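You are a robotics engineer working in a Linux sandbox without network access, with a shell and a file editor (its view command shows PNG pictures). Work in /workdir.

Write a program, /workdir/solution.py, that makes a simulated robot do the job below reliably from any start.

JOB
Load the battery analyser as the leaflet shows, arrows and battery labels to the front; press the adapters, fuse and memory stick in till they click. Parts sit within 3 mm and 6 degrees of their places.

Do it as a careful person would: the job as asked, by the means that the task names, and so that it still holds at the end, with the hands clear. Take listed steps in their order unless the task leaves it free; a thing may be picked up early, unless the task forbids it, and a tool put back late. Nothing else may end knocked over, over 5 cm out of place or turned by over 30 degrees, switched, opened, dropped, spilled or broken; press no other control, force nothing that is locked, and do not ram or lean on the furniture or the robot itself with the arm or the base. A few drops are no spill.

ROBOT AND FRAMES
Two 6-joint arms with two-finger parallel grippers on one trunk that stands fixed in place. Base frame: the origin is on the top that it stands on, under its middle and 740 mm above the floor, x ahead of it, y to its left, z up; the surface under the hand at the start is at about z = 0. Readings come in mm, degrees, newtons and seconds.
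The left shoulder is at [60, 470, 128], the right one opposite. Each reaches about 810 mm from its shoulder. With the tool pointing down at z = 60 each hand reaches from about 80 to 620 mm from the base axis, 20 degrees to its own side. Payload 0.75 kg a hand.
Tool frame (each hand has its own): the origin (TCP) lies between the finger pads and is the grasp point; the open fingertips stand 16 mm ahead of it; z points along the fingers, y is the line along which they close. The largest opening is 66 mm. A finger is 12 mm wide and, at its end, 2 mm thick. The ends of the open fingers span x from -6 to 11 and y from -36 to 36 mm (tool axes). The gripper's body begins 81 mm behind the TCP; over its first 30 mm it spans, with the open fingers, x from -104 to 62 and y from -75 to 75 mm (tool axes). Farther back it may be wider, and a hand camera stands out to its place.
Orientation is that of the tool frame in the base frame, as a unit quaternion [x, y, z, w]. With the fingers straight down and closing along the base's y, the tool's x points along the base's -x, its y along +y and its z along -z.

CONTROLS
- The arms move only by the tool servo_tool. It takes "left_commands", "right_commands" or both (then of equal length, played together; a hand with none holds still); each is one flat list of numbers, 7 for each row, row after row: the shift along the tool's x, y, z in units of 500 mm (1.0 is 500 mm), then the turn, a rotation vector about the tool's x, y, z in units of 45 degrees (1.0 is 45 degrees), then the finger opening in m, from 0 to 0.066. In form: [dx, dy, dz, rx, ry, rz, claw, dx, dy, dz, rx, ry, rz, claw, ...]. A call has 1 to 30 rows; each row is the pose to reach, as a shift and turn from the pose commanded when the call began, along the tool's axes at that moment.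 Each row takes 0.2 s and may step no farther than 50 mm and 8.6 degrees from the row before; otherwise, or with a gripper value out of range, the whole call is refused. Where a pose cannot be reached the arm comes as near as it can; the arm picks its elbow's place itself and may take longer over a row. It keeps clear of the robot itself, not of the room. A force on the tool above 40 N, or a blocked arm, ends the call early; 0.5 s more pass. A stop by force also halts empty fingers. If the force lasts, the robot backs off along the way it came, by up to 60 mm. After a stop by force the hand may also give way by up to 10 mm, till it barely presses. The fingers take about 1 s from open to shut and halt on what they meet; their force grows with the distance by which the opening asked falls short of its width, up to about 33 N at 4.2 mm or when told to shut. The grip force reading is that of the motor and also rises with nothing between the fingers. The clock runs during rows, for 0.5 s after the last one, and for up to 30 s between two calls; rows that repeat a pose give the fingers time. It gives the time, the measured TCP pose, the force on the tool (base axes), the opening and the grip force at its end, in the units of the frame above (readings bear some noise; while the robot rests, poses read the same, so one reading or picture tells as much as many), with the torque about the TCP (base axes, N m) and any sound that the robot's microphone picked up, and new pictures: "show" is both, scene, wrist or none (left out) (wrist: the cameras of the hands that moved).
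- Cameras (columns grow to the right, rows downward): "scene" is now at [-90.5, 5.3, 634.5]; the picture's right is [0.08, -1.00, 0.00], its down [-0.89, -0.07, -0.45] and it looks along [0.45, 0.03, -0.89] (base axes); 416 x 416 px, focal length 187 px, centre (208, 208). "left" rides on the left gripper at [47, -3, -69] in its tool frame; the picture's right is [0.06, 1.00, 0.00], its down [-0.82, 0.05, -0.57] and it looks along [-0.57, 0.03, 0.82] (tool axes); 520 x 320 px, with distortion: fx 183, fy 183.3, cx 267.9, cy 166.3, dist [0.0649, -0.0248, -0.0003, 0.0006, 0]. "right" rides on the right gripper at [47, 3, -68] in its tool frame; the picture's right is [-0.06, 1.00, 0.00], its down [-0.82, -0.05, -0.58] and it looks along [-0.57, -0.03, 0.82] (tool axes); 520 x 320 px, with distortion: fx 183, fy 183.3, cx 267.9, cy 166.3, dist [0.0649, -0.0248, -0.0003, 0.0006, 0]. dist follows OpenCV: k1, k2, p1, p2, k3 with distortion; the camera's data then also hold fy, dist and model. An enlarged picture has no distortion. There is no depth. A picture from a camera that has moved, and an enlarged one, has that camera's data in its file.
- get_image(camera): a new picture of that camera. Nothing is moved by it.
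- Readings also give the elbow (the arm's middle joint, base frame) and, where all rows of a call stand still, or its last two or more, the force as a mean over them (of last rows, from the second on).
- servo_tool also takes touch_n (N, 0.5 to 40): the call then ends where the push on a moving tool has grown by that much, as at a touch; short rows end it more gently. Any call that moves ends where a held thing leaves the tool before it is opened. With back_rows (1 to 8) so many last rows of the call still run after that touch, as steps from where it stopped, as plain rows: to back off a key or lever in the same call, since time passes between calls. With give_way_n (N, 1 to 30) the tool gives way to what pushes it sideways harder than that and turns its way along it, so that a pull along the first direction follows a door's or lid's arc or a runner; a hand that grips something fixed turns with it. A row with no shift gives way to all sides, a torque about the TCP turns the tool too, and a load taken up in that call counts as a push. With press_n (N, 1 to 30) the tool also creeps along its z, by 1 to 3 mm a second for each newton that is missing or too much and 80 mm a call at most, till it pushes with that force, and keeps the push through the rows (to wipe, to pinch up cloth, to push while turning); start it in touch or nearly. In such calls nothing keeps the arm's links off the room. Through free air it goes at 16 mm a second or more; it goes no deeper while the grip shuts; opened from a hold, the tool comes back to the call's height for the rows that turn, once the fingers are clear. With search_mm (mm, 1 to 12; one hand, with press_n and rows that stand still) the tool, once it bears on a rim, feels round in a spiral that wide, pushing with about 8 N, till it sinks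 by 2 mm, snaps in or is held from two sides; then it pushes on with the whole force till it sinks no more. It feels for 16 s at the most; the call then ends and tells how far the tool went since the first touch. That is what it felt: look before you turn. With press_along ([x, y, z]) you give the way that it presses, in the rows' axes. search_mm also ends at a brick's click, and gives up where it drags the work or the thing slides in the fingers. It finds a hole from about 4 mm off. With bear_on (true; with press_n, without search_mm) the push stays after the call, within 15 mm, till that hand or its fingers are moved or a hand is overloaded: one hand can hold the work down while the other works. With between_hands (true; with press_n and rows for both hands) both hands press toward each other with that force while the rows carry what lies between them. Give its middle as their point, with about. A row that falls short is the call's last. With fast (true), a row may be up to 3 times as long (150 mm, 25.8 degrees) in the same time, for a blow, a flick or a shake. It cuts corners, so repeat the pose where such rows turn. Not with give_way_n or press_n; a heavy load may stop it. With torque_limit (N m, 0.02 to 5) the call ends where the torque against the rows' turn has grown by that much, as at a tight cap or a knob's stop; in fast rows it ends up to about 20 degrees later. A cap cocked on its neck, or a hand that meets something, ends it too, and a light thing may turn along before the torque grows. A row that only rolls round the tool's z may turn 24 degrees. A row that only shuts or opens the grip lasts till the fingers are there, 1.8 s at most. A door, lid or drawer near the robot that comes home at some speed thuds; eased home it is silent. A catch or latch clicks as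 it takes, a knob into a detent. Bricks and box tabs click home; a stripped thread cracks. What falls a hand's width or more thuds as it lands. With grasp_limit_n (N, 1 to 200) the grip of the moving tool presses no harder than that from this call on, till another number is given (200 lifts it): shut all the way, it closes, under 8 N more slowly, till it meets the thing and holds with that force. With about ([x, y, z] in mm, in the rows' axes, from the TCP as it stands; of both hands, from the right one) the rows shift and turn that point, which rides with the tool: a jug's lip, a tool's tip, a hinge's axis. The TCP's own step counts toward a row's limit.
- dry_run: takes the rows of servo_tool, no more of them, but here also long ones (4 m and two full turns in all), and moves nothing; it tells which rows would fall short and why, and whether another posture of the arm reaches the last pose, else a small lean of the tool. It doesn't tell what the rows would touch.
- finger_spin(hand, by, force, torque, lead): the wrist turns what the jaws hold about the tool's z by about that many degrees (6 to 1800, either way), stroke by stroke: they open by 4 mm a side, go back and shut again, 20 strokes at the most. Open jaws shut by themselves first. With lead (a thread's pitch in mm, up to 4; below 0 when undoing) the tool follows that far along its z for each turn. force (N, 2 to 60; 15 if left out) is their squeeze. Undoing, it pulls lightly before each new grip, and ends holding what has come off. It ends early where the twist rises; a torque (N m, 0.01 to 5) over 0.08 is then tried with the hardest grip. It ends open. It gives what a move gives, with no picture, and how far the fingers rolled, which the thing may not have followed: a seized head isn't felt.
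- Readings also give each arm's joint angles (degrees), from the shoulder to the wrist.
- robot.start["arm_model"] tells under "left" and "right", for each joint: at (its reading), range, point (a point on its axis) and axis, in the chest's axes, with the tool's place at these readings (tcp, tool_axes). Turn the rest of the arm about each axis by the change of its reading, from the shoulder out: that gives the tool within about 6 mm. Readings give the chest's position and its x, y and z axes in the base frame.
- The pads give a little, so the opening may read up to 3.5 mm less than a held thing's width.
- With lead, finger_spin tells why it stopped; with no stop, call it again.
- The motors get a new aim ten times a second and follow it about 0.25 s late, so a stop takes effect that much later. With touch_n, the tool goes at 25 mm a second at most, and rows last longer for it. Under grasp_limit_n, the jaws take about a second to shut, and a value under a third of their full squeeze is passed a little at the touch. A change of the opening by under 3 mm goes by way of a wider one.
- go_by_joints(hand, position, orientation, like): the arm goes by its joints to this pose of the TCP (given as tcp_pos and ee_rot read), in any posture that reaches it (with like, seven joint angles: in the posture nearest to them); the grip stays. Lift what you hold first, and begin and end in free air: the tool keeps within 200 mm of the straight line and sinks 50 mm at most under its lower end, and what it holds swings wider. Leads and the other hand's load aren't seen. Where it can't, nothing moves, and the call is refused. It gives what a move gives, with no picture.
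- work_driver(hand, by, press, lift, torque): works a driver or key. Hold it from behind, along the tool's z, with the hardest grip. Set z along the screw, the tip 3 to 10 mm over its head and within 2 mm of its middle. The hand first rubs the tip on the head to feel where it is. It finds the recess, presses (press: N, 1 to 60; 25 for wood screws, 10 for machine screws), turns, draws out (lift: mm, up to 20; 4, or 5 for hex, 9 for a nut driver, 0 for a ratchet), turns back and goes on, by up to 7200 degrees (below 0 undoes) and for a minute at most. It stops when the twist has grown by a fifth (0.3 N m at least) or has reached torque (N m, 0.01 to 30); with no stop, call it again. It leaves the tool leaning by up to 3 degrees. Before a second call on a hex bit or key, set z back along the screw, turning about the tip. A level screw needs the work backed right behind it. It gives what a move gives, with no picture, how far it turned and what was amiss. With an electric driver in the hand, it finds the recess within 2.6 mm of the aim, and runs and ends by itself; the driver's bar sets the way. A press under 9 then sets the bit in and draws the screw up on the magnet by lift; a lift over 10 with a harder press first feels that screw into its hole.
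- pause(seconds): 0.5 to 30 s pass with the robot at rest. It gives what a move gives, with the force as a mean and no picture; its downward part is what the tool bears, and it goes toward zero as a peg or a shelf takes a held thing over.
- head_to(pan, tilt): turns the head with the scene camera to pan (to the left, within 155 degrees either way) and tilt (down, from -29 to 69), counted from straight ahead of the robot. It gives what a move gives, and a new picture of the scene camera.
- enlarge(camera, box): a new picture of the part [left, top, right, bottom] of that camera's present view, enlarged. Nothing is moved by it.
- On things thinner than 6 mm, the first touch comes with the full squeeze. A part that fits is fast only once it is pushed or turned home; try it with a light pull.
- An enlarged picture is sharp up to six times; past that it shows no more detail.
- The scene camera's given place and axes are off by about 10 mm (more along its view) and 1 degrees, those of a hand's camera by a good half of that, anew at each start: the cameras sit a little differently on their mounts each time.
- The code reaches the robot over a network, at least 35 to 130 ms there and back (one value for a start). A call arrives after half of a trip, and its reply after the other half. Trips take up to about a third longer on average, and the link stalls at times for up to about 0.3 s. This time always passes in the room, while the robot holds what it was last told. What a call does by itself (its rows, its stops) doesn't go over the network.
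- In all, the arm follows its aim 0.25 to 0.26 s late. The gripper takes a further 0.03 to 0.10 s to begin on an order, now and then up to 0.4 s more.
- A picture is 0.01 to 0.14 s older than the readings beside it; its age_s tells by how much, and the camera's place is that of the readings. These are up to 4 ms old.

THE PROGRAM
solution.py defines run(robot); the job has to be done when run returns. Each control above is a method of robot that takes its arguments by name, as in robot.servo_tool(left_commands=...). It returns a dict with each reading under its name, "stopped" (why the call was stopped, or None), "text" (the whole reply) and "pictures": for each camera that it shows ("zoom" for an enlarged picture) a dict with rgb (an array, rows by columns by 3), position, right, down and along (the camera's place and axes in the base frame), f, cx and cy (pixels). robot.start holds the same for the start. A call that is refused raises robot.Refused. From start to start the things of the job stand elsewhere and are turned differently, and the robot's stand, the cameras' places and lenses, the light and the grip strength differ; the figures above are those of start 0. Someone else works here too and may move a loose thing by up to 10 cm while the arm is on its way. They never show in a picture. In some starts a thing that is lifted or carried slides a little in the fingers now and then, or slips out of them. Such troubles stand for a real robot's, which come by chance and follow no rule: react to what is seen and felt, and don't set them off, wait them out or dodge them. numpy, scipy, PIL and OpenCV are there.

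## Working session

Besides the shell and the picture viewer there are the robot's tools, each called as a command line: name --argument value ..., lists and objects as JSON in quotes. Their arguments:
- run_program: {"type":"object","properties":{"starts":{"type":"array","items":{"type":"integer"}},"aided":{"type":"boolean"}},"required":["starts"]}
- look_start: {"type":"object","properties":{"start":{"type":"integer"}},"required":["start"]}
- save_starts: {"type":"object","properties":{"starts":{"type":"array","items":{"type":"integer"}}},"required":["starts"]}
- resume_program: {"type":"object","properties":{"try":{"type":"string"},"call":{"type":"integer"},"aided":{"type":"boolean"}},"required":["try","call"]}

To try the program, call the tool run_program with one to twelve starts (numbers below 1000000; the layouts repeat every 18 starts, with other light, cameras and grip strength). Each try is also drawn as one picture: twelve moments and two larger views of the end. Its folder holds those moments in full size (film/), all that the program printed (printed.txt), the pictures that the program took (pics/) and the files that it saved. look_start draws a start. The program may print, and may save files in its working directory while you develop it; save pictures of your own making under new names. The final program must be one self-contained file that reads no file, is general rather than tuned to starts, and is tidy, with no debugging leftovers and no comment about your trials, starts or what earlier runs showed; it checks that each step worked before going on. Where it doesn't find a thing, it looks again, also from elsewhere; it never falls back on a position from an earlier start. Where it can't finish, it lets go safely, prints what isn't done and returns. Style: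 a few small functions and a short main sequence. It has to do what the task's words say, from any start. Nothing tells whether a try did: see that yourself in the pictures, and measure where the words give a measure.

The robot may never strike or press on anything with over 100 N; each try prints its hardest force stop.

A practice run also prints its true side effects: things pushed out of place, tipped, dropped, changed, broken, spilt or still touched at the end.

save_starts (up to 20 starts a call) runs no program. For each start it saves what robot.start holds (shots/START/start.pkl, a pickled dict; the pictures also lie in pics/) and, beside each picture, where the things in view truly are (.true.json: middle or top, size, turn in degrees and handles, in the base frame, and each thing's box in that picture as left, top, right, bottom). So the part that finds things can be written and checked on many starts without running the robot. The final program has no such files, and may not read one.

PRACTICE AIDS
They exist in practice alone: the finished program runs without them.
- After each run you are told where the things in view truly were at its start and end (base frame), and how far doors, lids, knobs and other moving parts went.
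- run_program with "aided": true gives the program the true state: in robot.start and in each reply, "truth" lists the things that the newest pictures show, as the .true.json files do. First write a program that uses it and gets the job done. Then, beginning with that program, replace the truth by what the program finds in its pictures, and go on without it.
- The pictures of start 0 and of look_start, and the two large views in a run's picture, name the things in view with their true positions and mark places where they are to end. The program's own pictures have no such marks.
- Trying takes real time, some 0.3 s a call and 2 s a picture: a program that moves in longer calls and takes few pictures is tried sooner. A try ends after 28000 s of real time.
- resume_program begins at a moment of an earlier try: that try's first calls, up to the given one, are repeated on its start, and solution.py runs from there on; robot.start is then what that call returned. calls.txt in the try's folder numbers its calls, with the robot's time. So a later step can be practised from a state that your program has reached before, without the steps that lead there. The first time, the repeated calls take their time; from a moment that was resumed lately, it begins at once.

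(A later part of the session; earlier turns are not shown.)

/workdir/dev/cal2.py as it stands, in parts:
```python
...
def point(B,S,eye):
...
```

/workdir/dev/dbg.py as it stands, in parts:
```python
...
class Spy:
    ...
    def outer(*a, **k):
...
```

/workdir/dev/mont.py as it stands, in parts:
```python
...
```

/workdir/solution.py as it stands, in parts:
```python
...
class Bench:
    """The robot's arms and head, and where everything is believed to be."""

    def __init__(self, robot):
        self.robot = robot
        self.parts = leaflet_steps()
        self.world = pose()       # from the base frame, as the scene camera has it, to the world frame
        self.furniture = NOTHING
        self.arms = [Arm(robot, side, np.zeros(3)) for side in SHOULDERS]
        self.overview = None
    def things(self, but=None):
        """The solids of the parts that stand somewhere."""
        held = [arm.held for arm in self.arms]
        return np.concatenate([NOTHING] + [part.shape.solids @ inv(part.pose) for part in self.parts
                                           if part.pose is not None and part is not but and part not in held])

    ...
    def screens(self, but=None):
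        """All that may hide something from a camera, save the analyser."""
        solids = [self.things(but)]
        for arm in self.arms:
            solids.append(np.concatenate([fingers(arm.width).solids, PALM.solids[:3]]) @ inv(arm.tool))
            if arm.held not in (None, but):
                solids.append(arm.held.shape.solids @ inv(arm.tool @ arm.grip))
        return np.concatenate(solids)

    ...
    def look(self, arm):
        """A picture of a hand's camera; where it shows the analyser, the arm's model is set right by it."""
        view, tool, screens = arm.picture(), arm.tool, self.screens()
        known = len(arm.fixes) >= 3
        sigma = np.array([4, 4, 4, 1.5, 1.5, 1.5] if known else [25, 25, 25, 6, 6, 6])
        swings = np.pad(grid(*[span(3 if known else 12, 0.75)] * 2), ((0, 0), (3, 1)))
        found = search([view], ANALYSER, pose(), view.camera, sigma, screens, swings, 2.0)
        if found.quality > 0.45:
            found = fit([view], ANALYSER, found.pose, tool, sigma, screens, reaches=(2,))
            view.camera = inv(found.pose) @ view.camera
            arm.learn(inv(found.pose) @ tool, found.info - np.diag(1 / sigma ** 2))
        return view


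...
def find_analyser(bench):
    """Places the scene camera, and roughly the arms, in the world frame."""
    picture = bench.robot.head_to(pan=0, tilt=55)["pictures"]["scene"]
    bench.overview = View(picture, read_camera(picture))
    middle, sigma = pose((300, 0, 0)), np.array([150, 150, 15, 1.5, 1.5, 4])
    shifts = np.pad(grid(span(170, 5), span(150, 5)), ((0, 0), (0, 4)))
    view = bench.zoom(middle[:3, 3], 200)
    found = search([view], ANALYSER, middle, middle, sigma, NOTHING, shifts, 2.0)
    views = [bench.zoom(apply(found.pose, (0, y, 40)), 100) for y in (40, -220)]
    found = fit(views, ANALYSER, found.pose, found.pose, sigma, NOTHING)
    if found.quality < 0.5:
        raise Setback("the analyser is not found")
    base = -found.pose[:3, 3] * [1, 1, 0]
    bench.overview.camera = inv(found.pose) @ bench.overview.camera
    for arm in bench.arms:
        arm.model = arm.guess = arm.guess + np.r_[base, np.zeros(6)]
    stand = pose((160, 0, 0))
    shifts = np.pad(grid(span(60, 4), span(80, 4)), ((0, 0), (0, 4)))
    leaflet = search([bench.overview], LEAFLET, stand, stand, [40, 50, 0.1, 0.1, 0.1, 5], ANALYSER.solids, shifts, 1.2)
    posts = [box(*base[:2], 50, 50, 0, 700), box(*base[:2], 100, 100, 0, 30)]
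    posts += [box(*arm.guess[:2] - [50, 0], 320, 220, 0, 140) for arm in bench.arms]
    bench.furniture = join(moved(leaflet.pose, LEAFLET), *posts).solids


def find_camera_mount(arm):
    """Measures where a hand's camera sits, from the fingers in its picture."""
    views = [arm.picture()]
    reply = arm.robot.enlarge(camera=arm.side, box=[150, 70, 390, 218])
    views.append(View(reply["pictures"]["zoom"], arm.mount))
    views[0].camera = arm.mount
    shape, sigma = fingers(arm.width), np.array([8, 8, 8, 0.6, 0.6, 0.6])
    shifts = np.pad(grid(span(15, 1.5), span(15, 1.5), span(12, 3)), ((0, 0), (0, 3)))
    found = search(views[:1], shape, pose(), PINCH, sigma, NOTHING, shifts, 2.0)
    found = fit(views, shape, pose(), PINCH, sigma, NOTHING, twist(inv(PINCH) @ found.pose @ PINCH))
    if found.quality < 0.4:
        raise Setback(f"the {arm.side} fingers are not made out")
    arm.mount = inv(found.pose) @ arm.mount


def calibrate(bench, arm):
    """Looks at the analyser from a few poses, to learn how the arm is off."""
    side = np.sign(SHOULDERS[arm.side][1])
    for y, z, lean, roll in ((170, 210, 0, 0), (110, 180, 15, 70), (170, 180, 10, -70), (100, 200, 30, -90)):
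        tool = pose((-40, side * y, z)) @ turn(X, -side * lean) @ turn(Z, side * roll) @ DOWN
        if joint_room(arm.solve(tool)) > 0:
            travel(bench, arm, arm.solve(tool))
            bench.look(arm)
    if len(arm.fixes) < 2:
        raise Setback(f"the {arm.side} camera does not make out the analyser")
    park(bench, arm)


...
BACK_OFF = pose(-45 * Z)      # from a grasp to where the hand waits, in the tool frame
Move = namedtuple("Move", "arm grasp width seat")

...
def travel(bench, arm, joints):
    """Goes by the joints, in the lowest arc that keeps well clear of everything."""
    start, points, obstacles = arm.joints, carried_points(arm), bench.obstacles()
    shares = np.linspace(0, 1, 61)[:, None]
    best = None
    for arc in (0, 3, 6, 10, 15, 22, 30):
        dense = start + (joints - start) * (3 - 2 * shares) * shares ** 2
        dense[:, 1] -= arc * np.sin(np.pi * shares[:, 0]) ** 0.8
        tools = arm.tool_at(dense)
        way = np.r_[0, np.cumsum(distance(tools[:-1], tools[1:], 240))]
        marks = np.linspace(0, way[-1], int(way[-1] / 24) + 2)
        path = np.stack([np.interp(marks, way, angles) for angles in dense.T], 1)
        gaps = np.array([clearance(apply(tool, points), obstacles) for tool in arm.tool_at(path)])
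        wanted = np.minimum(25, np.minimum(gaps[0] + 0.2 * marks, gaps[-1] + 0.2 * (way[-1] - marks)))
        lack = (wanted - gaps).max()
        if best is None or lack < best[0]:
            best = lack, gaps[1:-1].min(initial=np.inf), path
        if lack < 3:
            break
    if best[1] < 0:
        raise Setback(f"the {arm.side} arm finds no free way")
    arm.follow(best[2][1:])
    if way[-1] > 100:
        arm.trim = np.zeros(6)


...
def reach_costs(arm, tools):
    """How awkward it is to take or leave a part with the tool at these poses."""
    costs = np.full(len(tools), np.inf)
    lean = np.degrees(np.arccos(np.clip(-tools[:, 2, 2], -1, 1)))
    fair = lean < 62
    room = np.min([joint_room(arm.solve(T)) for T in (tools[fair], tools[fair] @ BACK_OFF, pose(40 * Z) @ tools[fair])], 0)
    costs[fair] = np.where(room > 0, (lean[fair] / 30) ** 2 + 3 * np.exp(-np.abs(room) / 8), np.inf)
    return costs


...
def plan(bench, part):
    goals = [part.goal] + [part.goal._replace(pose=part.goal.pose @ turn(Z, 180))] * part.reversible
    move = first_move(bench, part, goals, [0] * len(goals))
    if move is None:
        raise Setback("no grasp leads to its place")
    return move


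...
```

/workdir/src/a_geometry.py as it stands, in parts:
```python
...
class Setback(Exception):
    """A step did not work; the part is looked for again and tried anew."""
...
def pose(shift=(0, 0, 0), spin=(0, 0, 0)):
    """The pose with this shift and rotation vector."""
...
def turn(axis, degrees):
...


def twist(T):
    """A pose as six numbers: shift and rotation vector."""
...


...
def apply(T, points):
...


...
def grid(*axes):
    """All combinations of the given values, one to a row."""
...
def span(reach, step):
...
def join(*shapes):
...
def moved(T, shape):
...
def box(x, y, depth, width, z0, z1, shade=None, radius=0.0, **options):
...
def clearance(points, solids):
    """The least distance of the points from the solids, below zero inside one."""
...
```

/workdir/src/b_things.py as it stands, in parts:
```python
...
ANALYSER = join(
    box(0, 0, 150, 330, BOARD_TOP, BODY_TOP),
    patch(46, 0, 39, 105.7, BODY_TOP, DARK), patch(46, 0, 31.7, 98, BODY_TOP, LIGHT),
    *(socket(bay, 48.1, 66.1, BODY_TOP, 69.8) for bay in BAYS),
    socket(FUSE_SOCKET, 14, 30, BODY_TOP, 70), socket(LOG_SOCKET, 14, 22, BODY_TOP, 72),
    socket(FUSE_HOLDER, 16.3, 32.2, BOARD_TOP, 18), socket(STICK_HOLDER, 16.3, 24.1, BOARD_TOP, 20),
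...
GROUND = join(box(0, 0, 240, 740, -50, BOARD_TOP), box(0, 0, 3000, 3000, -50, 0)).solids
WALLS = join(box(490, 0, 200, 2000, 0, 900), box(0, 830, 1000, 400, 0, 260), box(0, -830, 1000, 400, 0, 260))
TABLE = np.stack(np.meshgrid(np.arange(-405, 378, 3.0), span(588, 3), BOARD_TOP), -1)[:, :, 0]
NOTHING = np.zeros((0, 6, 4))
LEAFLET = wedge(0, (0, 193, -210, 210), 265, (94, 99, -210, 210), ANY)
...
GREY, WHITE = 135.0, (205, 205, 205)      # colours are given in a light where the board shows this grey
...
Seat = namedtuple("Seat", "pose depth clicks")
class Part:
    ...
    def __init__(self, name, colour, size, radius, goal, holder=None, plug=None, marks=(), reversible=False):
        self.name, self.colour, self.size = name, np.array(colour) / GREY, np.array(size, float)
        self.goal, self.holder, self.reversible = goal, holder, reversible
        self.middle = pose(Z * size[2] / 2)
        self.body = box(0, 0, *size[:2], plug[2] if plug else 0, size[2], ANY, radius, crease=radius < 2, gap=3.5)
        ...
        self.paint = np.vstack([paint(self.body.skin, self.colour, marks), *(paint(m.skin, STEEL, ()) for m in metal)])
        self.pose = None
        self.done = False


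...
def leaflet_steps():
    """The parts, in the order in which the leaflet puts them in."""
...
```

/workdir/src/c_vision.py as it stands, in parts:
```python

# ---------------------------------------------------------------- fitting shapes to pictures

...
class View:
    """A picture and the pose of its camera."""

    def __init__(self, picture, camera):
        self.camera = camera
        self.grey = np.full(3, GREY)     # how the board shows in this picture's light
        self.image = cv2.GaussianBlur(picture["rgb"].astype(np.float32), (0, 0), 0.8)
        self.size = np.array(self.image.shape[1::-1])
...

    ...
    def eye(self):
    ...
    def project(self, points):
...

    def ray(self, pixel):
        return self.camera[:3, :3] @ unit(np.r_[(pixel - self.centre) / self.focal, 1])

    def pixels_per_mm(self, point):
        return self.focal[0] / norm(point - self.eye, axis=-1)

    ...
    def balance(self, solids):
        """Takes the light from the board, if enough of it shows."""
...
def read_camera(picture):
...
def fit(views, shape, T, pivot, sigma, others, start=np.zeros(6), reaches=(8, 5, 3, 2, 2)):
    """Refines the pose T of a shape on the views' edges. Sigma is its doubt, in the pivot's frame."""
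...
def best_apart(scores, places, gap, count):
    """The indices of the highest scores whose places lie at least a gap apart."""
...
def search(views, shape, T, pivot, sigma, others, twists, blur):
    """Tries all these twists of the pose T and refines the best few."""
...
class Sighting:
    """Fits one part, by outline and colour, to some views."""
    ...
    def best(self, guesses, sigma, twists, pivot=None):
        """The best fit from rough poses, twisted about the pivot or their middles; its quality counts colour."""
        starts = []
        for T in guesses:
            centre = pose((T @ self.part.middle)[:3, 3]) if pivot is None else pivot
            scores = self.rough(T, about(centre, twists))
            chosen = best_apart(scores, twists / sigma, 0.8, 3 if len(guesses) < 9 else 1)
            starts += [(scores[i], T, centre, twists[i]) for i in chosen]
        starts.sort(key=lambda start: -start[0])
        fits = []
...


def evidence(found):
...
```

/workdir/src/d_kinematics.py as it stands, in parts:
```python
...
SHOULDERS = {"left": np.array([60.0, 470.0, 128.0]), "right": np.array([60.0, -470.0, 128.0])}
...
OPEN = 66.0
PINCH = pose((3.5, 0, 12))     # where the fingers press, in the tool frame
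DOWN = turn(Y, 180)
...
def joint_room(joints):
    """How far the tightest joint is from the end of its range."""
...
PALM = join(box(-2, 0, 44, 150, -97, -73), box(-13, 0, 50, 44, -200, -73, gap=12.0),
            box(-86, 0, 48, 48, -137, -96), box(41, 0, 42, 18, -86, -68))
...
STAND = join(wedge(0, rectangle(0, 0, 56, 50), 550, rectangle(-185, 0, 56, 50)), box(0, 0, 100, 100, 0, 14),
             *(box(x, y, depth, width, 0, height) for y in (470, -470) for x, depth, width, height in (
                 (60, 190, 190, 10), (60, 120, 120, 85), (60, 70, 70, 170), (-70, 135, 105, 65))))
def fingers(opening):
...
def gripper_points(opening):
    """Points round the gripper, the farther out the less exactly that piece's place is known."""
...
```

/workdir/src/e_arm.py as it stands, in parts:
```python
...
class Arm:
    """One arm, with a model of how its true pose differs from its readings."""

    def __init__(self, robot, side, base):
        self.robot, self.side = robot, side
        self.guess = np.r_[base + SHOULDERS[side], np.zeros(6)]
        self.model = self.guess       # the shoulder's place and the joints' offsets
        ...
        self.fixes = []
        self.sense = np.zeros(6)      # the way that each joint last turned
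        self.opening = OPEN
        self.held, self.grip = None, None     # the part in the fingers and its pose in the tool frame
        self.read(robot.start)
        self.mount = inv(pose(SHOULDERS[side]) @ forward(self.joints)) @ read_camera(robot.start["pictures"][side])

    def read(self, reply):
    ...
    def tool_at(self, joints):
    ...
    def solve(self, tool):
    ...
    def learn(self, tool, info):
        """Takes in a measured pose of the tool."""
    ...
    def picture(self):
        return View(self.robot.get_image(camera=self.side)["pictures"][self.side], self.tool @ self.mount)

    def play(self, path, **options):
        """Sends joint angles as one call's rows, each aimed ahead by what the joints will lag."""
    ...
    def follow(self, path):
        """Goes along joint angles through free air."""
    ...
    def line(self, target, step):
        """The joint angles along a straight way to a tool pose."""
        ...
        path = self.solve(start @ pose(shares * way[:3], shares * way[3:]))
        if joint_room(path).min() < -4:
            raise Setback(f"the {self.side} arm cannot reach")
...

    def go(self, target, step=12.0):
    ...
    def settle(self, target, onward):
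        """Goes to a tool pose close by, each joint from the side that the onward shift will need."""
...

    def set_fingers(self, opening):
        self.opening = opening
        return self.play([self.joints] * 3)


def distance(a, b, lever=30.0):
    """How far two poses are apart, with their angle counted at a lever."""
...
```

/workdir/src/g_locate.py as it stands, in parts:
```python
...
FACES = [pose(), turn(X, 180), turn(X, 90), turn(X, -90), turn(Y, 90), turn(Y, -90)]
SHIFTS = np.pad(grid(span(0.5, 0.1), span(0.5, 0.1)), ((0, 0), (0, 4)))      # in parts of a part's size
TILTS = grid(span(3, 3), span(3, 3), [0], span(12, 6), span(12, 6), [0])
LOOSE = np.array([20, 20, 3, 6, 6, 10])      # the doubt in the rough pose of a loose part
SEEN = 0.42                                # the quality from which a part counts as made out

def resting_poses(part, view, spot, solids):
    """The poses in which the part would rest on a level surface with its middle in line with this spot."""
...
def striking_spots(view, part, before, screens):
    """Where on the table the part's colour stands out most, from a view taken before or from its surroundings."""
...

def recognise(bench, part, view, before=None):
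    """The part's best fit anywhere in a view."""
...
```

```bash
cd /workdir && cat > src/f_bench.py <<'EOF'


# ---------------------------------------------------------------- the bench and its cameras

class Bench:
    """The robot's arms and head, and where everything is believed to be."""

    def __init__(self, robot):
        self.robot = robot
        self.parts = leaflet_steps()
        self.arms = [Arm(robot, side) for side in SHOULDERS]
        self.furniture = box(300, 0, 600, 800, 0, 150).solids     # a bound on all, till the analyser is found
        self.scene = None         # the pose of the scene camera
        self.first_view = None    # the table as it was before anything was moved
        self.dice = np.random.default_rng(0)

    def holder_of(self, part):
        return next((arm for arm in self.arms if arm.held is part), None)

    def things(self, but=None):
        """The solids of the parts that stand somewhere."""
        return np.concatenate([NOTHING] + [part.shape.solids @ inv(part.pose) for part in self.parts
                                           if part.pose is not None and part is not but])

    def obstacles(self, but=None):
        return np.concatenate([ANALYSER.solids, GROUND, self.furniture, self.things(but)])

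    def screens(self, but=None):
        """All that may hide something from a camera, save the analyser."""
        solids = [self.things(but)]
        for arm in self.arms:
            solids.append(np.concatenate([fingers(arm.width).solids, PALM.solids[:3]]) @ inv(arm.tool))
            if arm.held not in (None, but):
                solids.append(arm.held.shape.solids @ inv(arm.tool @ arm.grip))
        return np.concatenate(solids)

    def zoom(self, view, camera, points, tile):
        """A view's part that shows the points, pieced together from enlarged tiles of that size."""
        pixels, tile = np.clip(view.project(np.reshape(points, (-1, 3))), 0, view.size - 1), np.array(tile)
        size = np.minimum(np.ptp(pixels, axis=0) // tile + 1, view.size // tile).astype(int) * tile
        corner = np.clip((pixels.min(0) + pixels.max(0) - size) / 2, 0, view.size - size).astype(int)
        lefts, tops = (range(corner[i], corner[i] + size[i], tile[i]) for i in (0, 1))
        rows = [[self.enlarged(view, camera, u, v, *tile.tolist()) for u in lefts] for v in tops]
        whole = np.vstack([np.hstack([picture["rgb"] for picture in row]) for row in rows])
        return View({**rows[0][0], "rgb": whole}, view.camera, view.grey)

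    def enlarged(self, view, camera, u, v, width, height):
        """An enlarged picture, brought to the brightness of the view."""
        picture = self.robot.enlarge(camera=camera, box=[u, v, u + width, v + height])["pictures"]["zoom"]
        gain = view.image[v:v + height, u:u + width].mean() / max(picture["rgb"].mean(), 1)
        return {**picture, "rgb": picture["rgb"] * gain}

    def look_down(self, points, tile):
        """The scene camera's enlarged view of the points."""
        view = View(self.robot.get_image(camera="scene")["pictures"]["scene"], self.scene)
        view.balance(np.concatenate([ANALYSER.solids, self.screens()]))
        return self.zoom(view, "scene", points, (tile, tile))

    def look(self, arm):
        """A picture of a hand's camera; where it shows the analyser, the arm's model is set right by it."""
        view, tool, screens = arm.picture(), arm.tool, self.screens()
        known = len(arm.fixes) >= 3
        sigma = np.array([4, 4, 4, 1.5, 1.5, 1.5] if known else [25, 25, 25, 6, 6, 6])
        swings = np.pad(grid(*[span(3 if known else 12, 0.75)] * 2), ((0, 0), (3, 1)))
        found = search([view], ANALYSER, pose(), view.camera, sigma, screens, swings, 2.0)
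        if found.quality > 0.5:
            found = fit([view], ANALYSER, found.pose, tool, sigma, screens, reaches=(2,))
            view.camera = inv(found.pose) @ view.camera
            arm.learn(inv(found.pose) @ tool, found.info - np.diag(1 / sigma ** 2))
        view.balance(np.concatenate([ANALYSER.solids, self.screens()]))
        arm.grey = view.grey
        return view


def find_analyser(bench, pan):
    """Places the scene camera, and roughly the arms, in the world frame; says whether that worked."""
    picture = bench.robot.head_to(pan=pan, tilt=55)["pictures"]["scene"]
    view, middle = View(picture, read_camera(picture)), pose((300, 0, 0))
    sigma = np.array([150, 150, 15, 1.5, 1.5, 4])
    shifts = np.pad(grid(span(170, 5), span(150, 5)), ((0, 0), (0, 4)))
    wide = bench.zoom(view, "scene", middle[:3, 3], (200, 200))
    found = search([wide], ANALYSER, middle, middle, sigma, NOTHING, shifts, 2.0)
    views = [bench.zoom(view, "scene", apply(found.pose, (0, y, 40)), (100, 100)) for y in (40, -220)]
    found = fit(views, ANALYSER, found.pose, found.pose, sigma, NOTHING)
    if found.quality < 0.5:
        return False
    base = -found.pose[:3, 3] * [1, 1, 0]
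    bench.scene = view.camera = inv(found.pose) @ view.camera
    for arm in bench.arms:
        arm.model = arm.guess = arm.guess + np.r_[base, np.zeros(6)]
    stand = pose((160, 0, 0))
    shifts = np.pad(grid(span(60, 4), span(80, 4)), ((0, 0), (0, 4)))
    leaflet = search([view], LEAFLET, stand, stand, [40, 50, 0.1, 0.1, 0.1, 5], ANALYSER.solids, shifts, 1.2)
    bench.furniture = join(moved(leaflet.pose, LEAFLET), moved(pose(base), STAND), WALLS).solids
    return True


def find_camera_mount(bench, arm):
    """Measures where a hand's camera sits, from the fingers in its picture; says whether that worked."""
    view = arm.picture()
    view.camera = arm.mount
    views = [view, bench.zoom(view, arm.side, -12 * Z, (247, 152))]
    shape, sigma = fingers(arm.width), np.array([8, 8, 8, 0.6, 0.6, 0.6])
    shifts = np.pad(grid(span(15, 1.5), span(15, 1.5), span(12, 3)), ((0, 0), (0, 3)))
    found = search([view], shape, pose(), PINCH, sigma, NOTHING, shifts, 2.0)
    found = fit(views, shape, pose(), PINCH, sigma, NOTHING, twist(inv(PINCH) @ found.pose @ PINCH))
    if found.quality > 0.4:
        arm.mount = inv(found.pose) @ arm.mount
    return found.quality > 0.4


def calibrate(bench, arm):
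    """Looks at the analyser from a few poses, to learn how the arm is off."""
    side = np.sign(SHOULDERS[arm.side][1])
    for y, z, lean, roll in ((170, 210, 0, 0), (110, 180, 15, 70), (170, 180, 10, -70), (100, 200, 30, -90)):
        tool = pose((-40, side * y, z)) @ turn(X, -side * lean) @ turn(Z, side * roll) @ DOWN
        if joint_room(arm.solve(tool)) > 0:
            travel(bench, arm, tool)
            bench.look(arm)
    if len(arm.fixes) < 2:
        raise Setback(f"the {arm.side} camera does not make out the analyser")
    park(bench, arm)


def get_ready(bench):
    """Clears the view, finds the analyser and measures the arms against it."""
    for arm in bench.arms:
        park(bench, arm)
        if not any(find_camera_mount(bench, arm) for _ in range(3)):
            raise Setback(f"the {arm.side} fingers are not made out")
    if not any(find_analyser(bench, pan) for pan in (0, 10, -10)):
        raise Setback("the analyser is not found")
    for arm in bench.arms:
        calibrate(bench, arm)
EOF
python3 - <<'EOF'
p='/workdir/src/c_vision.py'; s=open(p).read()
s=s.replace('''    def __init__(self, picture, camera):
        self.camera = camera
        self.grey = np.full(3, GREY)     # how the board shows in this picture's light
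''','''    def __init__(self, picture, camera, grey=GREY):
        self.camera = camera
        self.grey = grey      # how the board shows in this picture's light
''')
a=s.index('    def ray('); b=s.index('    def pixels_per_mm'); s=s[:a]+s[b:]
s=s.replace('''        starts = []
        for T in guesses:''','''        starts = []
        for n, T in enumerate(guesses):''').replace('''            chosen = best_apart(scores, twists / sigma, 0.8, 3 if len(guesses) < 9 else 1)
''','''            chosen = best_apart(scores, twists / np.abs(twists).max(0).clip(1), 0.3, 3 if len(guesses) == 1 else 1)
''').replace("for n, T in enumerate(guesses):","for T in guesses:")
open(p,'w').write(s)
p='/workdir/src/e_arm.py'; s=open(p).read()
s=s.replace("def __init__(self, robot, side, base):","def __init__(self, robot, side):").replace("np.r_[base + SHOULDERS[side], np.zeros(6)]","np.r_[SHOULDERS[side], np.zeros(6)]")
s=s.replace("        self.opening = OPEN\n","        self.opening = OPEN\n        self.grey = GREY\n").replace("self.tool @ self.mount)","self.tool @ self.mount, self.grey)")
s=s.replace('''        if joint_room(path).min() < -4:''','''        if joint_room(path).min() < -8:''')
s=s.replace('''    def set_fingers(self, opening):
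        self.opening = opening
        return self.play([self.joints] * 3)
''','''    def press(self, force, seconds, **options):
        """Pushes straight down with so many newtons; says whether something clicked."""
        rows = [self.joints] * int(5 * seconds)
        reply = self.play(rows, press_n=force, press_along=(-self.tool[2, :3]).tolist(), **options)
        return any(sound in str(reply.get("heard")) for sound in ("snap", "click"))

    def set_fingers(self, opening):
        self.opening = opening
        self.play([self.joints] * 3)

    def grips(self):
        """Whether the fingers are still shut on the part."""
        width = np.abs(self.grip[1, :3]).round() @ self.held.size
        return self.opening == 0 and max(width - 5, 1.5) < self.width < width + 2.5
''')
open(p,'w').write(s)
p='/workdir/src/g_locate.py'; s=open(p).read()
a=s.index('def recognise(')
s=s[:a]+'''def sighting_of(bench, part, views):
    return Sighting(part, views, np.concatenate([ANALYSER.solids, bench.furniture[:1], bench.screens(but=part)]))


def identify(bench, sighting, spot):
    """The best fit of a part near a spot, whichever way it lies."""
    part = sighting.part
    poses = resting_poses(part, sighting.views[0], spot, bench.obstacles(but=part))
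    found = sighting.best(poses, LOOSE, SHIFTS * np.median(part.size))
    return max(found, sighting.best([found.pose], LOOSE, TILTS), key=evidence)


def recognise(bench, part, view, before=None):
    """Looks for a part anywhere in a view, and sets its pose if it is there."""
    screens = np.concatenate([bench.furniture, bench.screens(but=part), NOTHING if before else ANALYSER.solids])
    sighting, fits = sighting_of(bench, part, [view]), []
    for spot in striking_spots(view, part, before, screens):
        fits.append(identify(bench, sighting, spot))
        if fits[-1].quality > SURE:
            break
    fits = [found for found in fits if found.quality > SEEN]
    if fits:
        part.pose = max(fits, key=evidence).pose


def survey(bench):
    """Takes the arms out of the way, checks each part where it should be, and looks for those that are not."""
    for arm in bench.arms:
        park(bench, arm)
    view = bench.look_down(TABLE[::20, ::20], 104)
    for part in bench.parts:
        expected = part.pose if part.pose is not None else part.holder and part.holder.pose
        if expected is not None:
            found = sighting_of(bench, part, [view]).best([expected], STANDING, np.zeros((1, 6)))
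            there = found.quality > SEEN and distance(found.pose, expected) < 5
            part.pose, part.done = (expected, part.done) if there else (None, False)
    for part in bench.parts:
        if part.pose is None:
            recognise(bench, part, view, bench.first_view)
    bench.first_view = bench.first_view or view


def sweep(bench, part):
    """Looks for a part with the hands' cameras, where the scene camera cannot see."""
    for arm in bench.arms:
        side = np.sign(SHOULDERS[arm.side][1])
        for x, y in ((40, 110), (90, 330), (-150, 130), (-90, 480), (-330, 200)):
            tool = pose((x, side * y, 170)) @ turn(X, -side * 25 * (y < 120)) @ turn(Z, -side * 90) @ DOWN
            if part.pose is None and joint_room(arm.solve(tool)) > 0:
                travel(bench, arm, tool)
                recognise(bench, part, bench.look(arm))
        park(bench, arm)


def locate(bench, part):
    survey(bench)
    if part.pose is None:
        sweep(bench, part)
    if part.pose is None:
        raise Setback("it is not found")
'''
s=s.replace("SEEN = 0.42                                # the quality from which a part counts as made out","STANDING = np.array([3, 3, 1.5, 3, 3, 4])  # the doubt in the pose of a part that was seen before\nSEEN, SURE = 0.42, 0.65                    # the qualities from which a part counts as made out, and beyond doubt")
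open(p,'w').write(s)
EOF
cat > src/h_plan.py <<'EOF'


# ---------------------------------------------------------------- planning

BACK_OFF = pose(-45 * Z)      # from a grasp to where the hand waits, in the tool frame
LIFT = pose(35 * Z)
Move = namedtuple("Move", "arm grasp width seat")


def travel(bench, arm, tool):
    """Goes to a tool pose by the joints, in the lowest arc that keeps well clear of everything."""
    start, joints, obstacles = arm.joints, arm.solve(tool), bench.obstacles()
    points = np.vstack([gripper_points(opening)[::3] for opening in (arm.width, max(arm.width, arm.opening))])
    if arm.held:
        points = np.vstack([points, apply(arm.grip, arm.held.shape.skin[::7, :3])])
    shares, best = np.linspace(0, 1, 61)[:, None], None
    for arc in (0, 3, 6, 10, 15, 22, 30):
        dense = start + (joints - start) * (3 - 2 * shares) * shares ** 2
        dense[:, 1] -= arc * np.sin(np.pi * shares[:, 0]) ** 0.8
        tools = arm.tool_at(dense)
        way = np.r_[0, np.cumsum(distance(tools[:-1], tools[1:], 240))]
        marks = np.linspace(0, way[-1], int(way[-1] / 24) + 2)
        path = np.stack([np.interp(marks, way, angles) for angles in dense.T], 1)
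        gaps = np.array([clearance(apply(T, points), obstacles) for T in arm.tool_at(path)])
        wanted = np.minimum(30, np.minimum(gaps[0] + 0.2 * marks, gaps[-1] + 0.2 * (way[-1] - marks)))
        lack = (wanted - gaps).max()
        if best is None or lack < best[0]:
            best = lack, gaps[1:].min() - min(gaps[0], 0), path
        if lack < 3:
            break
    if best[1] < 0:
        raise Setback(f"the {arm.side} arm finds no free way")
    arm.follow(best[2][1:])
    if way[-1] > 100:
        arm.trim = np.zeros(6)


def park(bench, arm):
    tool = pose(arm.guess[:3] + [270, -np.sign(SHOULDERS[arm.side][1]) * 50, 150]) @ DOWN
    if distance(arm.tool, tool) > 25:
        travel(bench, arm, tool)


def grasps(part):
    """Tool poses in the part's frame, and the widths that they close on."""
    wide, lean, flip = grid((0, 1), span(180, 5)[1:], (0, 180)).T
    height = np.where(np.abs(lean) <= 135, part.size[2] - min(10, 0.29 * part.size[2] + 1.5), part.size[2] / 2 + 4)
    off_table = wide * max(0, 7.5 - part.size[0] / 2) * np.clip(2 * np.sin(np.radians(lean)), -1, 1)
    leaning = pose(np.outer(height, Z) + np.outer(off_table, X), np.where(wide[:, None], Y, X) * lean[:, None])
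    return leaning @ turn(Z, flip + 90 * (1 - wide)) @ DOWN @ inv(PINCH), part.size[wide.astype(int)]


def jaw_gap(width):
    return min(width + 14, OPEN)


def reach_costs(arm, tools):
    """How awkward it is to take or leave a part with the tool at these poses."""
    costs = np.full(len(tools), np.inf)
    lean = np.degrees(np.arccos(np.clip(-tools[:, 2, 2], -1, 1)))
    fair = lean < 62
    if fair.any():
        room = joint_room(arm.solve(np.stack([tools[fair], tools[fair] @ BACK_OFF, LIFT @ tools[fair]]))).min(0)
        costs[fair] = np.where(room > 0, (lean[fair] / 30) ** 2 + 3 * np.exp(-np.abs(room) / 8), np.inf)
    return costs


def room_for(tool, points, obstacles):
    """The clearance of the open gripper at a grasp and on its ways there and back."""
    ways = [tool @ pose(-back * Z) for back in (0, 15, 30, 45)] + [pose(up * Z) @ tool for up in (15, 35)]
    return min(clearance(apply(T, points), obstacles) for T in ways)


def spare_seats(bench, part):
    """Where a part may be set down to be taken anew: in its holder, or on free and level spots."""
    spots = TABLE[5::10, 5:155:10].reshape(-1, 3).copy()
    outside = (np.abs(spots[:, :2]) - [120, 370]).max(1)
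    spots[outside > 0, 2] = 0
    room = clearance(spots[:, None] + 20 * Z, np.concatenate([ANALYSER.solids, bench.furniture, bench.things(part)]))
    scores = np.where((room > 55) & (np.abs(outside) > 42), np.minimum(room, 100) - 0.2 * norm(spots, axis=1), -np.inf)
    seats = [part.holder._replace(pose=part.holder.pose @ turn(Z, yaw)) for yaw in (0, 180) if part.holder]
    for spot, face in itertools.product(spots[best_apart(scores, spots, 150, 6)], FACES):
        height = np.abs(face[2, :3]) @ part.size
        if height < 4 * part.size.min():
            poses = pose(spot + Z * height / 2) @ turn(Z, np.arange(0, 360, 30)) @ face @ inv(part.middle)
            seats += [Seat(T, 0, False) for T in poses]
    return seats


def first_move(bench, part, seats, tolls):
    """The cost and the first move of the cheapest way from where the part is, by the seats, to one without toll."""
    (tools, widths), carrier = grasps(part), bench.holder_of(part)
    if carrier:
        tools, widths = np.concatenate([inv(carrier.grip)[None], tools]), np.r_[carrier.width + 1, widths]
    flaws = 0.5 * (widths > part.size[0] + 5) + 0.3 * part.setbacks * bench.dice.random(len(tools))
    points = {width: gripper_points(jaw_gap(width)) for width in set(widths)}
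    obstacles = bench.obstacles(but=part)
    places = [pose() if carrier else part.pose] + [each.pose for each in seats]
    costs = np.array([np.concatenate([reach_costs(arm, T @ tools) + flaws for arm in bench.arms]) for T in places])
    tolls, checked = np.r_[np.inf, tolls], set()
    if carrier:
        in_hand = bench.arms.index(carrier) * len(tools)
        costs[0], costs[0, in_hand], checked = np.inf, 0, {(0, in_hand)}
    while True:
        rest = [np.where(tolls == 0, 0, np.inf)]
        for _ in range(3):
            onward = (costs + rest[-1][:, None]).min(0)
            rest.append(np.minimum(rest[-1], (costs + onward).min(1) + tolls))
        total, here, steps = (costs[0] + costs + rest[-1][:, None]).min(), 0, []
        if np.isinf(total):
            return total, None
        while not steps or tolls[here] > 0:
            there, choice = np.unravel_index((costs[here] + costs + rest.pop()[:, None]).argmin(), costs.shape)
            steps += [(here, choice), (there, choice)]
            here = there
        if checked.issuperset(steps):
            there, (side, g) = steps[1][0], divmod(steps[1][1], len(tools))
            return total, Move(bench.arms[side], tools[g], widths[g], seats[there - 1])
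        for place, choice in set(steps) - checked:
            g = choice % len(tools)
            gap = room_for(places[place] @ tools[g], points[widths[g]], obstacles) + 2 * (bool(carrier) and g == 0)
            for same in (g, g + len(tools)):
                costs[place, same] += np.inf if gap < 0 else 0.5 * np.exp(-gap / 2)
                checked.add((place, same))


def goals_of(part):
    return [part.goal._replace(pose=part.goal.pose @ turn(Z, yaw)) for yaw in (0, 180)[:1 + part.reversible]]


def plan(bench, part):
    """The next move: straight to the part's place if that is easy, else perhaps by way of a spare seat."""
    goals = goals_of(part)
    cost, move = first_move(bench, part, goals, [0] * len(goals))
    if cost > 7:
        spare = spare_seats(bench, part)
        tolls = [0] * len(goals) + [2.5 if each.depth else 3.5 for each in spare]
        cost, move = first_move(bench, part, goals + spare, tolls)
    if move is None:
        raise Setback("no grasp leads to its place")
    return move
EOF
sed -i 's/TABLE\[5::10, 5:155:10\]/TABLE[5::10, 5:155:10]/' src/h_plan.py
python3 - <<'EOF'
p='/workdir/src/b_things.py'; s=open(p).read()
s=s.replace("        self.pose = None\n        self.done = False\n","        self.pose = None      # where it stands; None while it is carried or lost\n        self.done = False\n        self.setbacks = 0\n")
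open(p,'w').write(s)
EOF
cat > src/i_handling.py <<'EOF'


# ---------------------------------------------------------------- picking and placing

NUDGES = np.insert(grid(span(10, 2), span(10, 2), span(6, 6), span(6, 6)), [3, 3], 0, axis=1)
SLIDES = np.insert(grid(span(9, 1.5), span(12, 1.5), span(20, 4)), [1, 2, 3], 0, axis=1)
IN_HAND = np.array([4, 0.7, 4, 2.5, 8, 1.5])      # the doubt in how a part sits in the fingers, in the tool's axes
STILL = np.zeros((1, 6))


def close_look(bench, arm, point):
    """The view of a hand's camera, enlarged round a point."""
    return bench.zoom(bench.look(arm), arm.side, point, (260, 160))


def look_at(bench, arm, part, first):
    """Refines a standing part's pose with the hand's camera; at first sight it may prove to lie another way."""
    middle = (part.pose @ part.middle)[:3, 3]
    sighting = sighting_of(bench, part, [close_look(bench, arm, middle)])
    found = sighting.best([part.pose], STANDING * (2 if first else 1), NUDGES if first else NUDGES / 4)
    if first and found.quality < SURE:
        other = identify(bench, sighting, middle)
        found = other if evidence(other) > max(1.3 * evidence(found), 0) else found
    if found.quality < SEEN:
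        raise Setback("it is not where it was seen")
    part.pose = found.pose


def pick(bench, part, move):
    """Takes the part and lifts it, unless it proves to lie so differently that it needs a new plan."""
    arm, planned = move.arm, part.pose
    arm.opening = jaw_gap(move.width)
    travel(bench, arm, planned @ move.grasp @ BACK_OFF)
    look_at(bench, arm, part, first=True)
    if distance(planned, part.pose) > 5:
        return
    arm.go(part.pose @ move.grasp @ pose(-22 * Z))
    arm.settle(part.pose @ move.grasp @ pose(-22 * Z), 10 * arm.tool[:3, 2])
    look_at(bench, arm, part, first=False)
    arm.settle(part.pose @ move.grasp @ pose(-16 * Z), 10 * arm.tool[:3, 2])
    arm.go(part.pose @ move.grasp, step=4.0)
    arm.set_fingers(0.0)
    arm.held, arm.grip, part.pose = part, inv(move.grasp), None
    if not arm.grips():
        raise Setback("the fingers did not close on it")
    arm.go(LIFT @ arm.tool, step=6.0)


def look_in_hand(bench, arm, first):
    """Measures how the part sits in the fingers; at first sight it may prove to be turned over."""
    part = arm.held
    middle = (arm.tool @ arm.grip @ part.middle)[:3, 3]
    sighting = sighting_of(bench, part, [close_look(bench, arm, middle), bench.look_down(middle, 70)])
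    held, pivot = arm.tool @ arm.grip, arm.tool @ PINCH
    found = sighting.best([held], IN_HAND, SLIDES if first else SLIDES / 3, pivot)
    if first or found.quality < SURE:
        turned = held @ part.middle @ turn(np.eye(3), 180) @ inv(part.middle)
        other = sighting.best([held, *turned], IN_HAND * 2, SLIDES * 2, pivot)
        found = other if evidence(other) > max(1.2 * evidence(found), 0) else found
    if found.quality < SEEN or not arm.grips():
        raise Setback("it is not made out in the fingers")
    arm.grip = inv(arm.tool) @ found.pose


def line_up(bench, arm, seat):
    """Brings the part just over its seat; says whether it still sits in the fingers as planned."""
    planned, over = arm.grip, pose(Z * (seat.depth + 4)) @ seat.pose
    travel(bench, arm, pose(18 * Z) @ over @ inv(arm.grip))
    look_in_hand(bench, arm, first=True)
    for _ in range(6):
        if distance(planned, arm.grip) > 5:
            return False
        if distance(arm.tool @ arm.grip, over) > 6:
            arm.go(over @ inv(arm.grip), step=6.0)
        arm.settle(over @ inv(arm.grip), -10 * Z)
        look_in_hand(bench, arm, first=False)
        error = twist(inv(over) @ arm.tool @ arm.grip)
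        if not seat.depth or norm(error[:2]) < 0.8 and norm(error[3:]) < 2:
            break
    return True


def sink(arm, seat):
    """Lowers the part into its seat and, if it latches, presses it home."""
    def short():
        return (arm.tool @ arm.grip)[2, 3] - seat.pose[2, 3]

    if not seat.depth:
        return arm.go(seat.pose @ inv(arm.grip), step=1.5)
    clicked = arm.press(5, 2.4)
    if short() > seat.depth - 3:
        clicked |= arm.press(9, 2, search_mm=3)
    if short() > seat.depth - 3:
        raise Setback("it does not go in")
    for force in (20, 30) if seat.clicks else (9,):
        if not clicked and (seat.clicks or short() > 2):
            clicked = arm.press(force, 2)
    if not (clicked if seat.clicks else short() < 4):
        raise Setback("it does not go home")
    arm.press(1, 1)


def place(bench, part, move):
    """Puts the part in its seat, lets go and sees whether it stands there."""
    arm, seat = move.arm, move.seat
    if not line_up(bench, arm, seat):
        return
    sink(arm, seat)
    arm.set_fingers(jaw_gap(move.width))
    part.pose, arm.held = seat.pose, None
    arm.go(arm.tool @ BACK_OFF, step=8.0)
    look_at(bench, arm, part, first=not seat.depth)
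    part.done = any(distance(part.pose, goal.pose, 20) < 3.5 for goal in goals_of(part))
    if part.done:
        part.pose = seat.pose


def recover(bench, part):
    """After a setback: draws the hands back from whatever they are near, and gives the part up as lost if it is."""
    for arm in bench.arms:
        if arm.held and not arm.grips():
            arm.held = None
            arm.set_fingers(min(arm.width + 12, OPEN))
        if clearance(apply(arm.tool, gripper_points(arm.width)), bench.obstacles()) < 70:
            arm.play(arm.line(LIFT @ arm.tool, 5.0))
    part.pose = None


# ---------------------------------------------------------------- the job

def load(bench, part):
    """Works at one part till it is in its place."""
    for _ in range(40):
        try:
            carrier = bench.holder_of(part)
            if not carrier and part.pose is None:
                locate(bench, part)
            move = plan(bench, part)
            for arm in bench.arms:
                if arm is not move.arm:
                    park(bench, arm)
            (place if carrier else pick)(bench, part, move)
        except Setback as setback:
            print(f"{part.name}: {setback}")
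            part.setbacks += 1
            recover(bench, part)
        if part.done:
            return
        if part.setbacks > 10:
            break
    raise Setback(f"the {part.name} is given up")


def let_go(bench):
    """Sets down whatever is still held."""
    for arm in bench.arms:
        if arm.held:
            spare = spare_seats(bench, arm.held)
            move = first_move(bench, arm.held, spare, np.zeros(len(spare)))[1]
            if move:
                place(bench, arm.held, move)
        park(bench, arm)


def run(robot):
    bench = Bench(robot)
    try:
        get_ready(bench)
        survey(bench)
        while not all(part.done for part in bench.parts):
            for part in bench.parts:
                if not part.done:
                    load(bench, part)
            survey(bench)
    except Setback as setback:
        print(setback)
        let_go(bench)
    undone = [part.name for part in bench.parts if not part.done]
    print("not done: " + ", ".join(undone) if undone else "the analyser is loaded")
EOF
cat > dev/t7.py <<'EOF'
exec(open('/workdir/dev/lib.py').read())
# planner on the true layouts
class R:
    def __init__(s,n): s.start=pickle.load(open(f'shots/{n}/start.pkl','rb'))
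def setup(n):
    b=Bench(R(n)); tr={}
    for f in glob.glob(f'shots/{n}/pics/*.true.json'): tr.update({t['name']:t for t in json.load(open(f))['things']})
    a=np.array(tr['battery analyser']['centre'])*[1,1,0]; L=tr['analyser leaflet']
    for arm in b.arms: arm.model=arm.guess=arm.guess+np.r_[-a,np.zeros(6)]
    b.furniture=join(moved(pose(np.array(L['centre'])*[1,1,0]-a,Z*(L['yaw']+90))@pose((-96.5,0,0)),LEAFLET),moved(pose(-a),STAND),WALLS).solids
    for p in b.parts:
        t=tr[p.name]; face=pose()
        if t['tilt']>80: face=turn(Y,90) if t['foot_top_z'][1]-t['foot_top_z'][0]<12 else turn(X,90)
        p.pose=pose(np.array(t['centre'])-a,Z*(t['yaw']+90))@face@inv(p.middle)
    return b
_fm=first_move
def first_move(*a):
    global COST; COST,m=_fm(*a); return COST,m
def lean(T): return int(round(np.degrees(np.arccos(-T[2,2].clip(-1,1)))))
def solve_part(b,p):
    s=''
    for k in range(4):
        t=time.time()
        try: m=plan(b,p)
        except Setback as e: s+=' FAIL'; break
        goal=any(np.allclose(m.seat.pose,g.pose) for g in goals_of(p))
        s+=f" {m.arm.side[0]}{m.width:.0f}:{lean(p.pose@m.grasp)}>{lean(m.seat.pose@m.grasp)}c{COST:.1f}"+('' if goal else f"[{'holder' if m.seat.depth else (m.seat.pose@p.middle)[:3,3].round()} {time.time()-t:.0f}s]"); p.pose=m.seat.pose
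        if goal: break
    p.pose=p.goal.pose; return s
if __name__=='__main__':
  for n in map(int,sys.argv[1:]):
    b=setup(n); print(n,' |'.join(solve_part(b,p) for p in b.parts),flush=True)
EOF
time python3 dev/t7.py $(seq 0 17)
```

```text
0  l40:0>0c0.3 | l40:0>0c0.2 | l40:10>10c0.7 | l40:20>20c1.5 | r6:25>25c2.0 | r6:10>10c0.7 | r6:0>0c0.1 | r6:0>0c0.1 | r29:30>60c11.0[[-330. -153.   14.] 6s] r9:0>0c0.4 | r9:0>0c0.0
1  l40:0>0c0.2 | l40:0>0c0.4 | l40:0>0c0.4 | l40:10>10c0.5 | r6:30>30c3.4 | r6:20>20c1.2 | r6:5>5c0.2 | r6:0>0c0.1 | r9:0>0c0.1 | r9:0>0c0.0
2  l40:5>5c0.7 | l40:0>0c0.2 | l40:0>0c0.3 | l40:15>15c1.1 | r6:45>45c5.1 | r6:25>25c2.3 | r6:10>10c0.5 | r6:0>0c0.1 | r9:10>10c0.4 | r9:5>5c0.1
3  l40:0>0c0.1 | l40:0>0c0.3 | l40:5>5c0.6 | l40:20>20c1.6 | r6:25>25c2.0 | r6:10>10c0.7 | r6:0>0c0.1 | r6:0>0c0.1 | r9:0>0c0.2 | r9:0>0c0.0
4  l40:0>0c0.1 | l40:5>5c0.4 | l40:0>0c0.3 | l40:15>15c1.6 | r6:20>20c1.4 | r6:5>5c0.4 | r6:0>0c0.1 | r6:0>0c0.1 | r29:30>60c11.8[holder 8s] r9:0>0c0.2 | r9:0>0c0.0
5  l40:0>0c0.2 | l58:0>0c1.2 | l40:10>10c0.5 | l40:20>20c1.7 | r6:25>25c2.0 | r6:10>10c0.7 | r6:0>0c0.1 | r6:0>0c0.1 | r9:0>0c0.2 | r9:0>0c0.0
6  l40:0>0c0.1 | l40:0>0c0.2 | l40:0>0c0.2 | l40:10>10c0.8 | r6:40>40c4.0 | r6:20>20c1.5 | r6:5>5c0.3 | r6:0>0c0.1 | r9:5>5c0.3 | r9:0>0c0.1
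7  l40:0>0c0.1 | l40:0>0c0.1 | l40:5>5c0.8 | l40:25>25c1.8 | r6:25>25c2.0 | r6:10>10c0.7 | r6:0>0c0.1 | r6:0>0c0.1 | r9:0>0c0.1 | r9:0>0c0.0
8  l40:0>0c0.2 | l40:0>0c0.1 | l40:0>0c0.2 | l40:10>10c0.8 | r6:40>40c4.0 | r6:20>20c1.5 | r6:5>5c0.3 | r6:0>0c0.1 | r9:0>0c0.2 | r9:0>0c0.1
9  l40:0>0c0.1 | l40:5>5c0.4 | l40:5>5c0.6 | l40:20>20c1.7 | r6:25>25c2.0 | r6:10>10c0.7 | r6:0>0c0.1 | r6:0>0c0.1 | r9:0>0c0.2 | r9:0>0c0.0
10  l40:0>0c0.3 | l40:0>0c0.1 | l40:10>10c0.5 | l40:20>20c1.7 | r6:25>25c2.0 | r6:10>10c0.7 | r6:0>0c0.1 | r6:0>0c0.1 | r9:0>0c0.2 | r9:0>0c0.0
11  l40:0>0c0.2 | l40:0>0c0.1 | l40:0>0c0.1 | l40:5>5c1.2 | r6:30>30c3.4 | r6:20>20c1.2 | r6:5>5c0.2 | r6:0>0c0.1 | r9:0>0c0.2 | r9:0>0c0.0
12  l40:0>0c0.1 | l40:5>5c0.4 | l40:10>10c0.5 | l40:25>25c1.8 | r6:25>25c2.0 | r6:10>10c0.7 | r6:0>0c0.1 | r6:0>0c0.1 | r9:0>0c0.1 | r9:0>0c0.0
13  l40:0>0c0.1 | l40:0>0c0.2 | l40:5>5c0.3 | l40:15>15c1.0 | r6:45>45c5.1 | r6:25>25c2.3 | r6:10>10c0.5 | r6:0>0c0.1 | FAIL | r9:5>5c0.1
14  l40:0>0c0.2 | l40:0>0c0.1 | l40:5>5c0.3 | l58:25>25c4.2 | r6:45>45c5.1 | r6:25>25c2.3 | r6:10>10c0.5 | r6:0>0c0.1 | r29:10>10c14.8[[-210. -303.    5.] 15s] r29:40>50c9.7[holder 6s] r9:10>10c0.5 | r9:5>5c0.1
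15  l40:0>0c0.5 | l40:5>5c0.4 | l40:0>0c0.2 | l40:15>15c0.9 | r6:20>20c1.4 | r6:5>5c0.4 | r6:0>0c0.1 | r6:0>0c0.1 | r9:0>0c0.1 | r9:0>0c0.0
16  l40:0>0c0.1 | l40:0>0c0.4 | l40:0>0c0.2 | l40:15>15c1.0 | r6:20>20c1.4 | r6:5>5c0.4 | r6:0>0c0.1 | r6:0>0c0.1 | r9:0>0c0.7 | r9:0>0c0.0
17  l40:5>5c0.3 | l40:0>0c0.2 | l40:5>5c0.2 | l40:15>15c1.0 | r6:20>20c1.4 | r6:5>5c0.4 | r6:0>0c0.1 | r6:0>0c0.1 | r9:30>60c8.4 | r9:0>0c0.0
real	1m46.013s
user	3m9.223s
sys	0m12.926s
```

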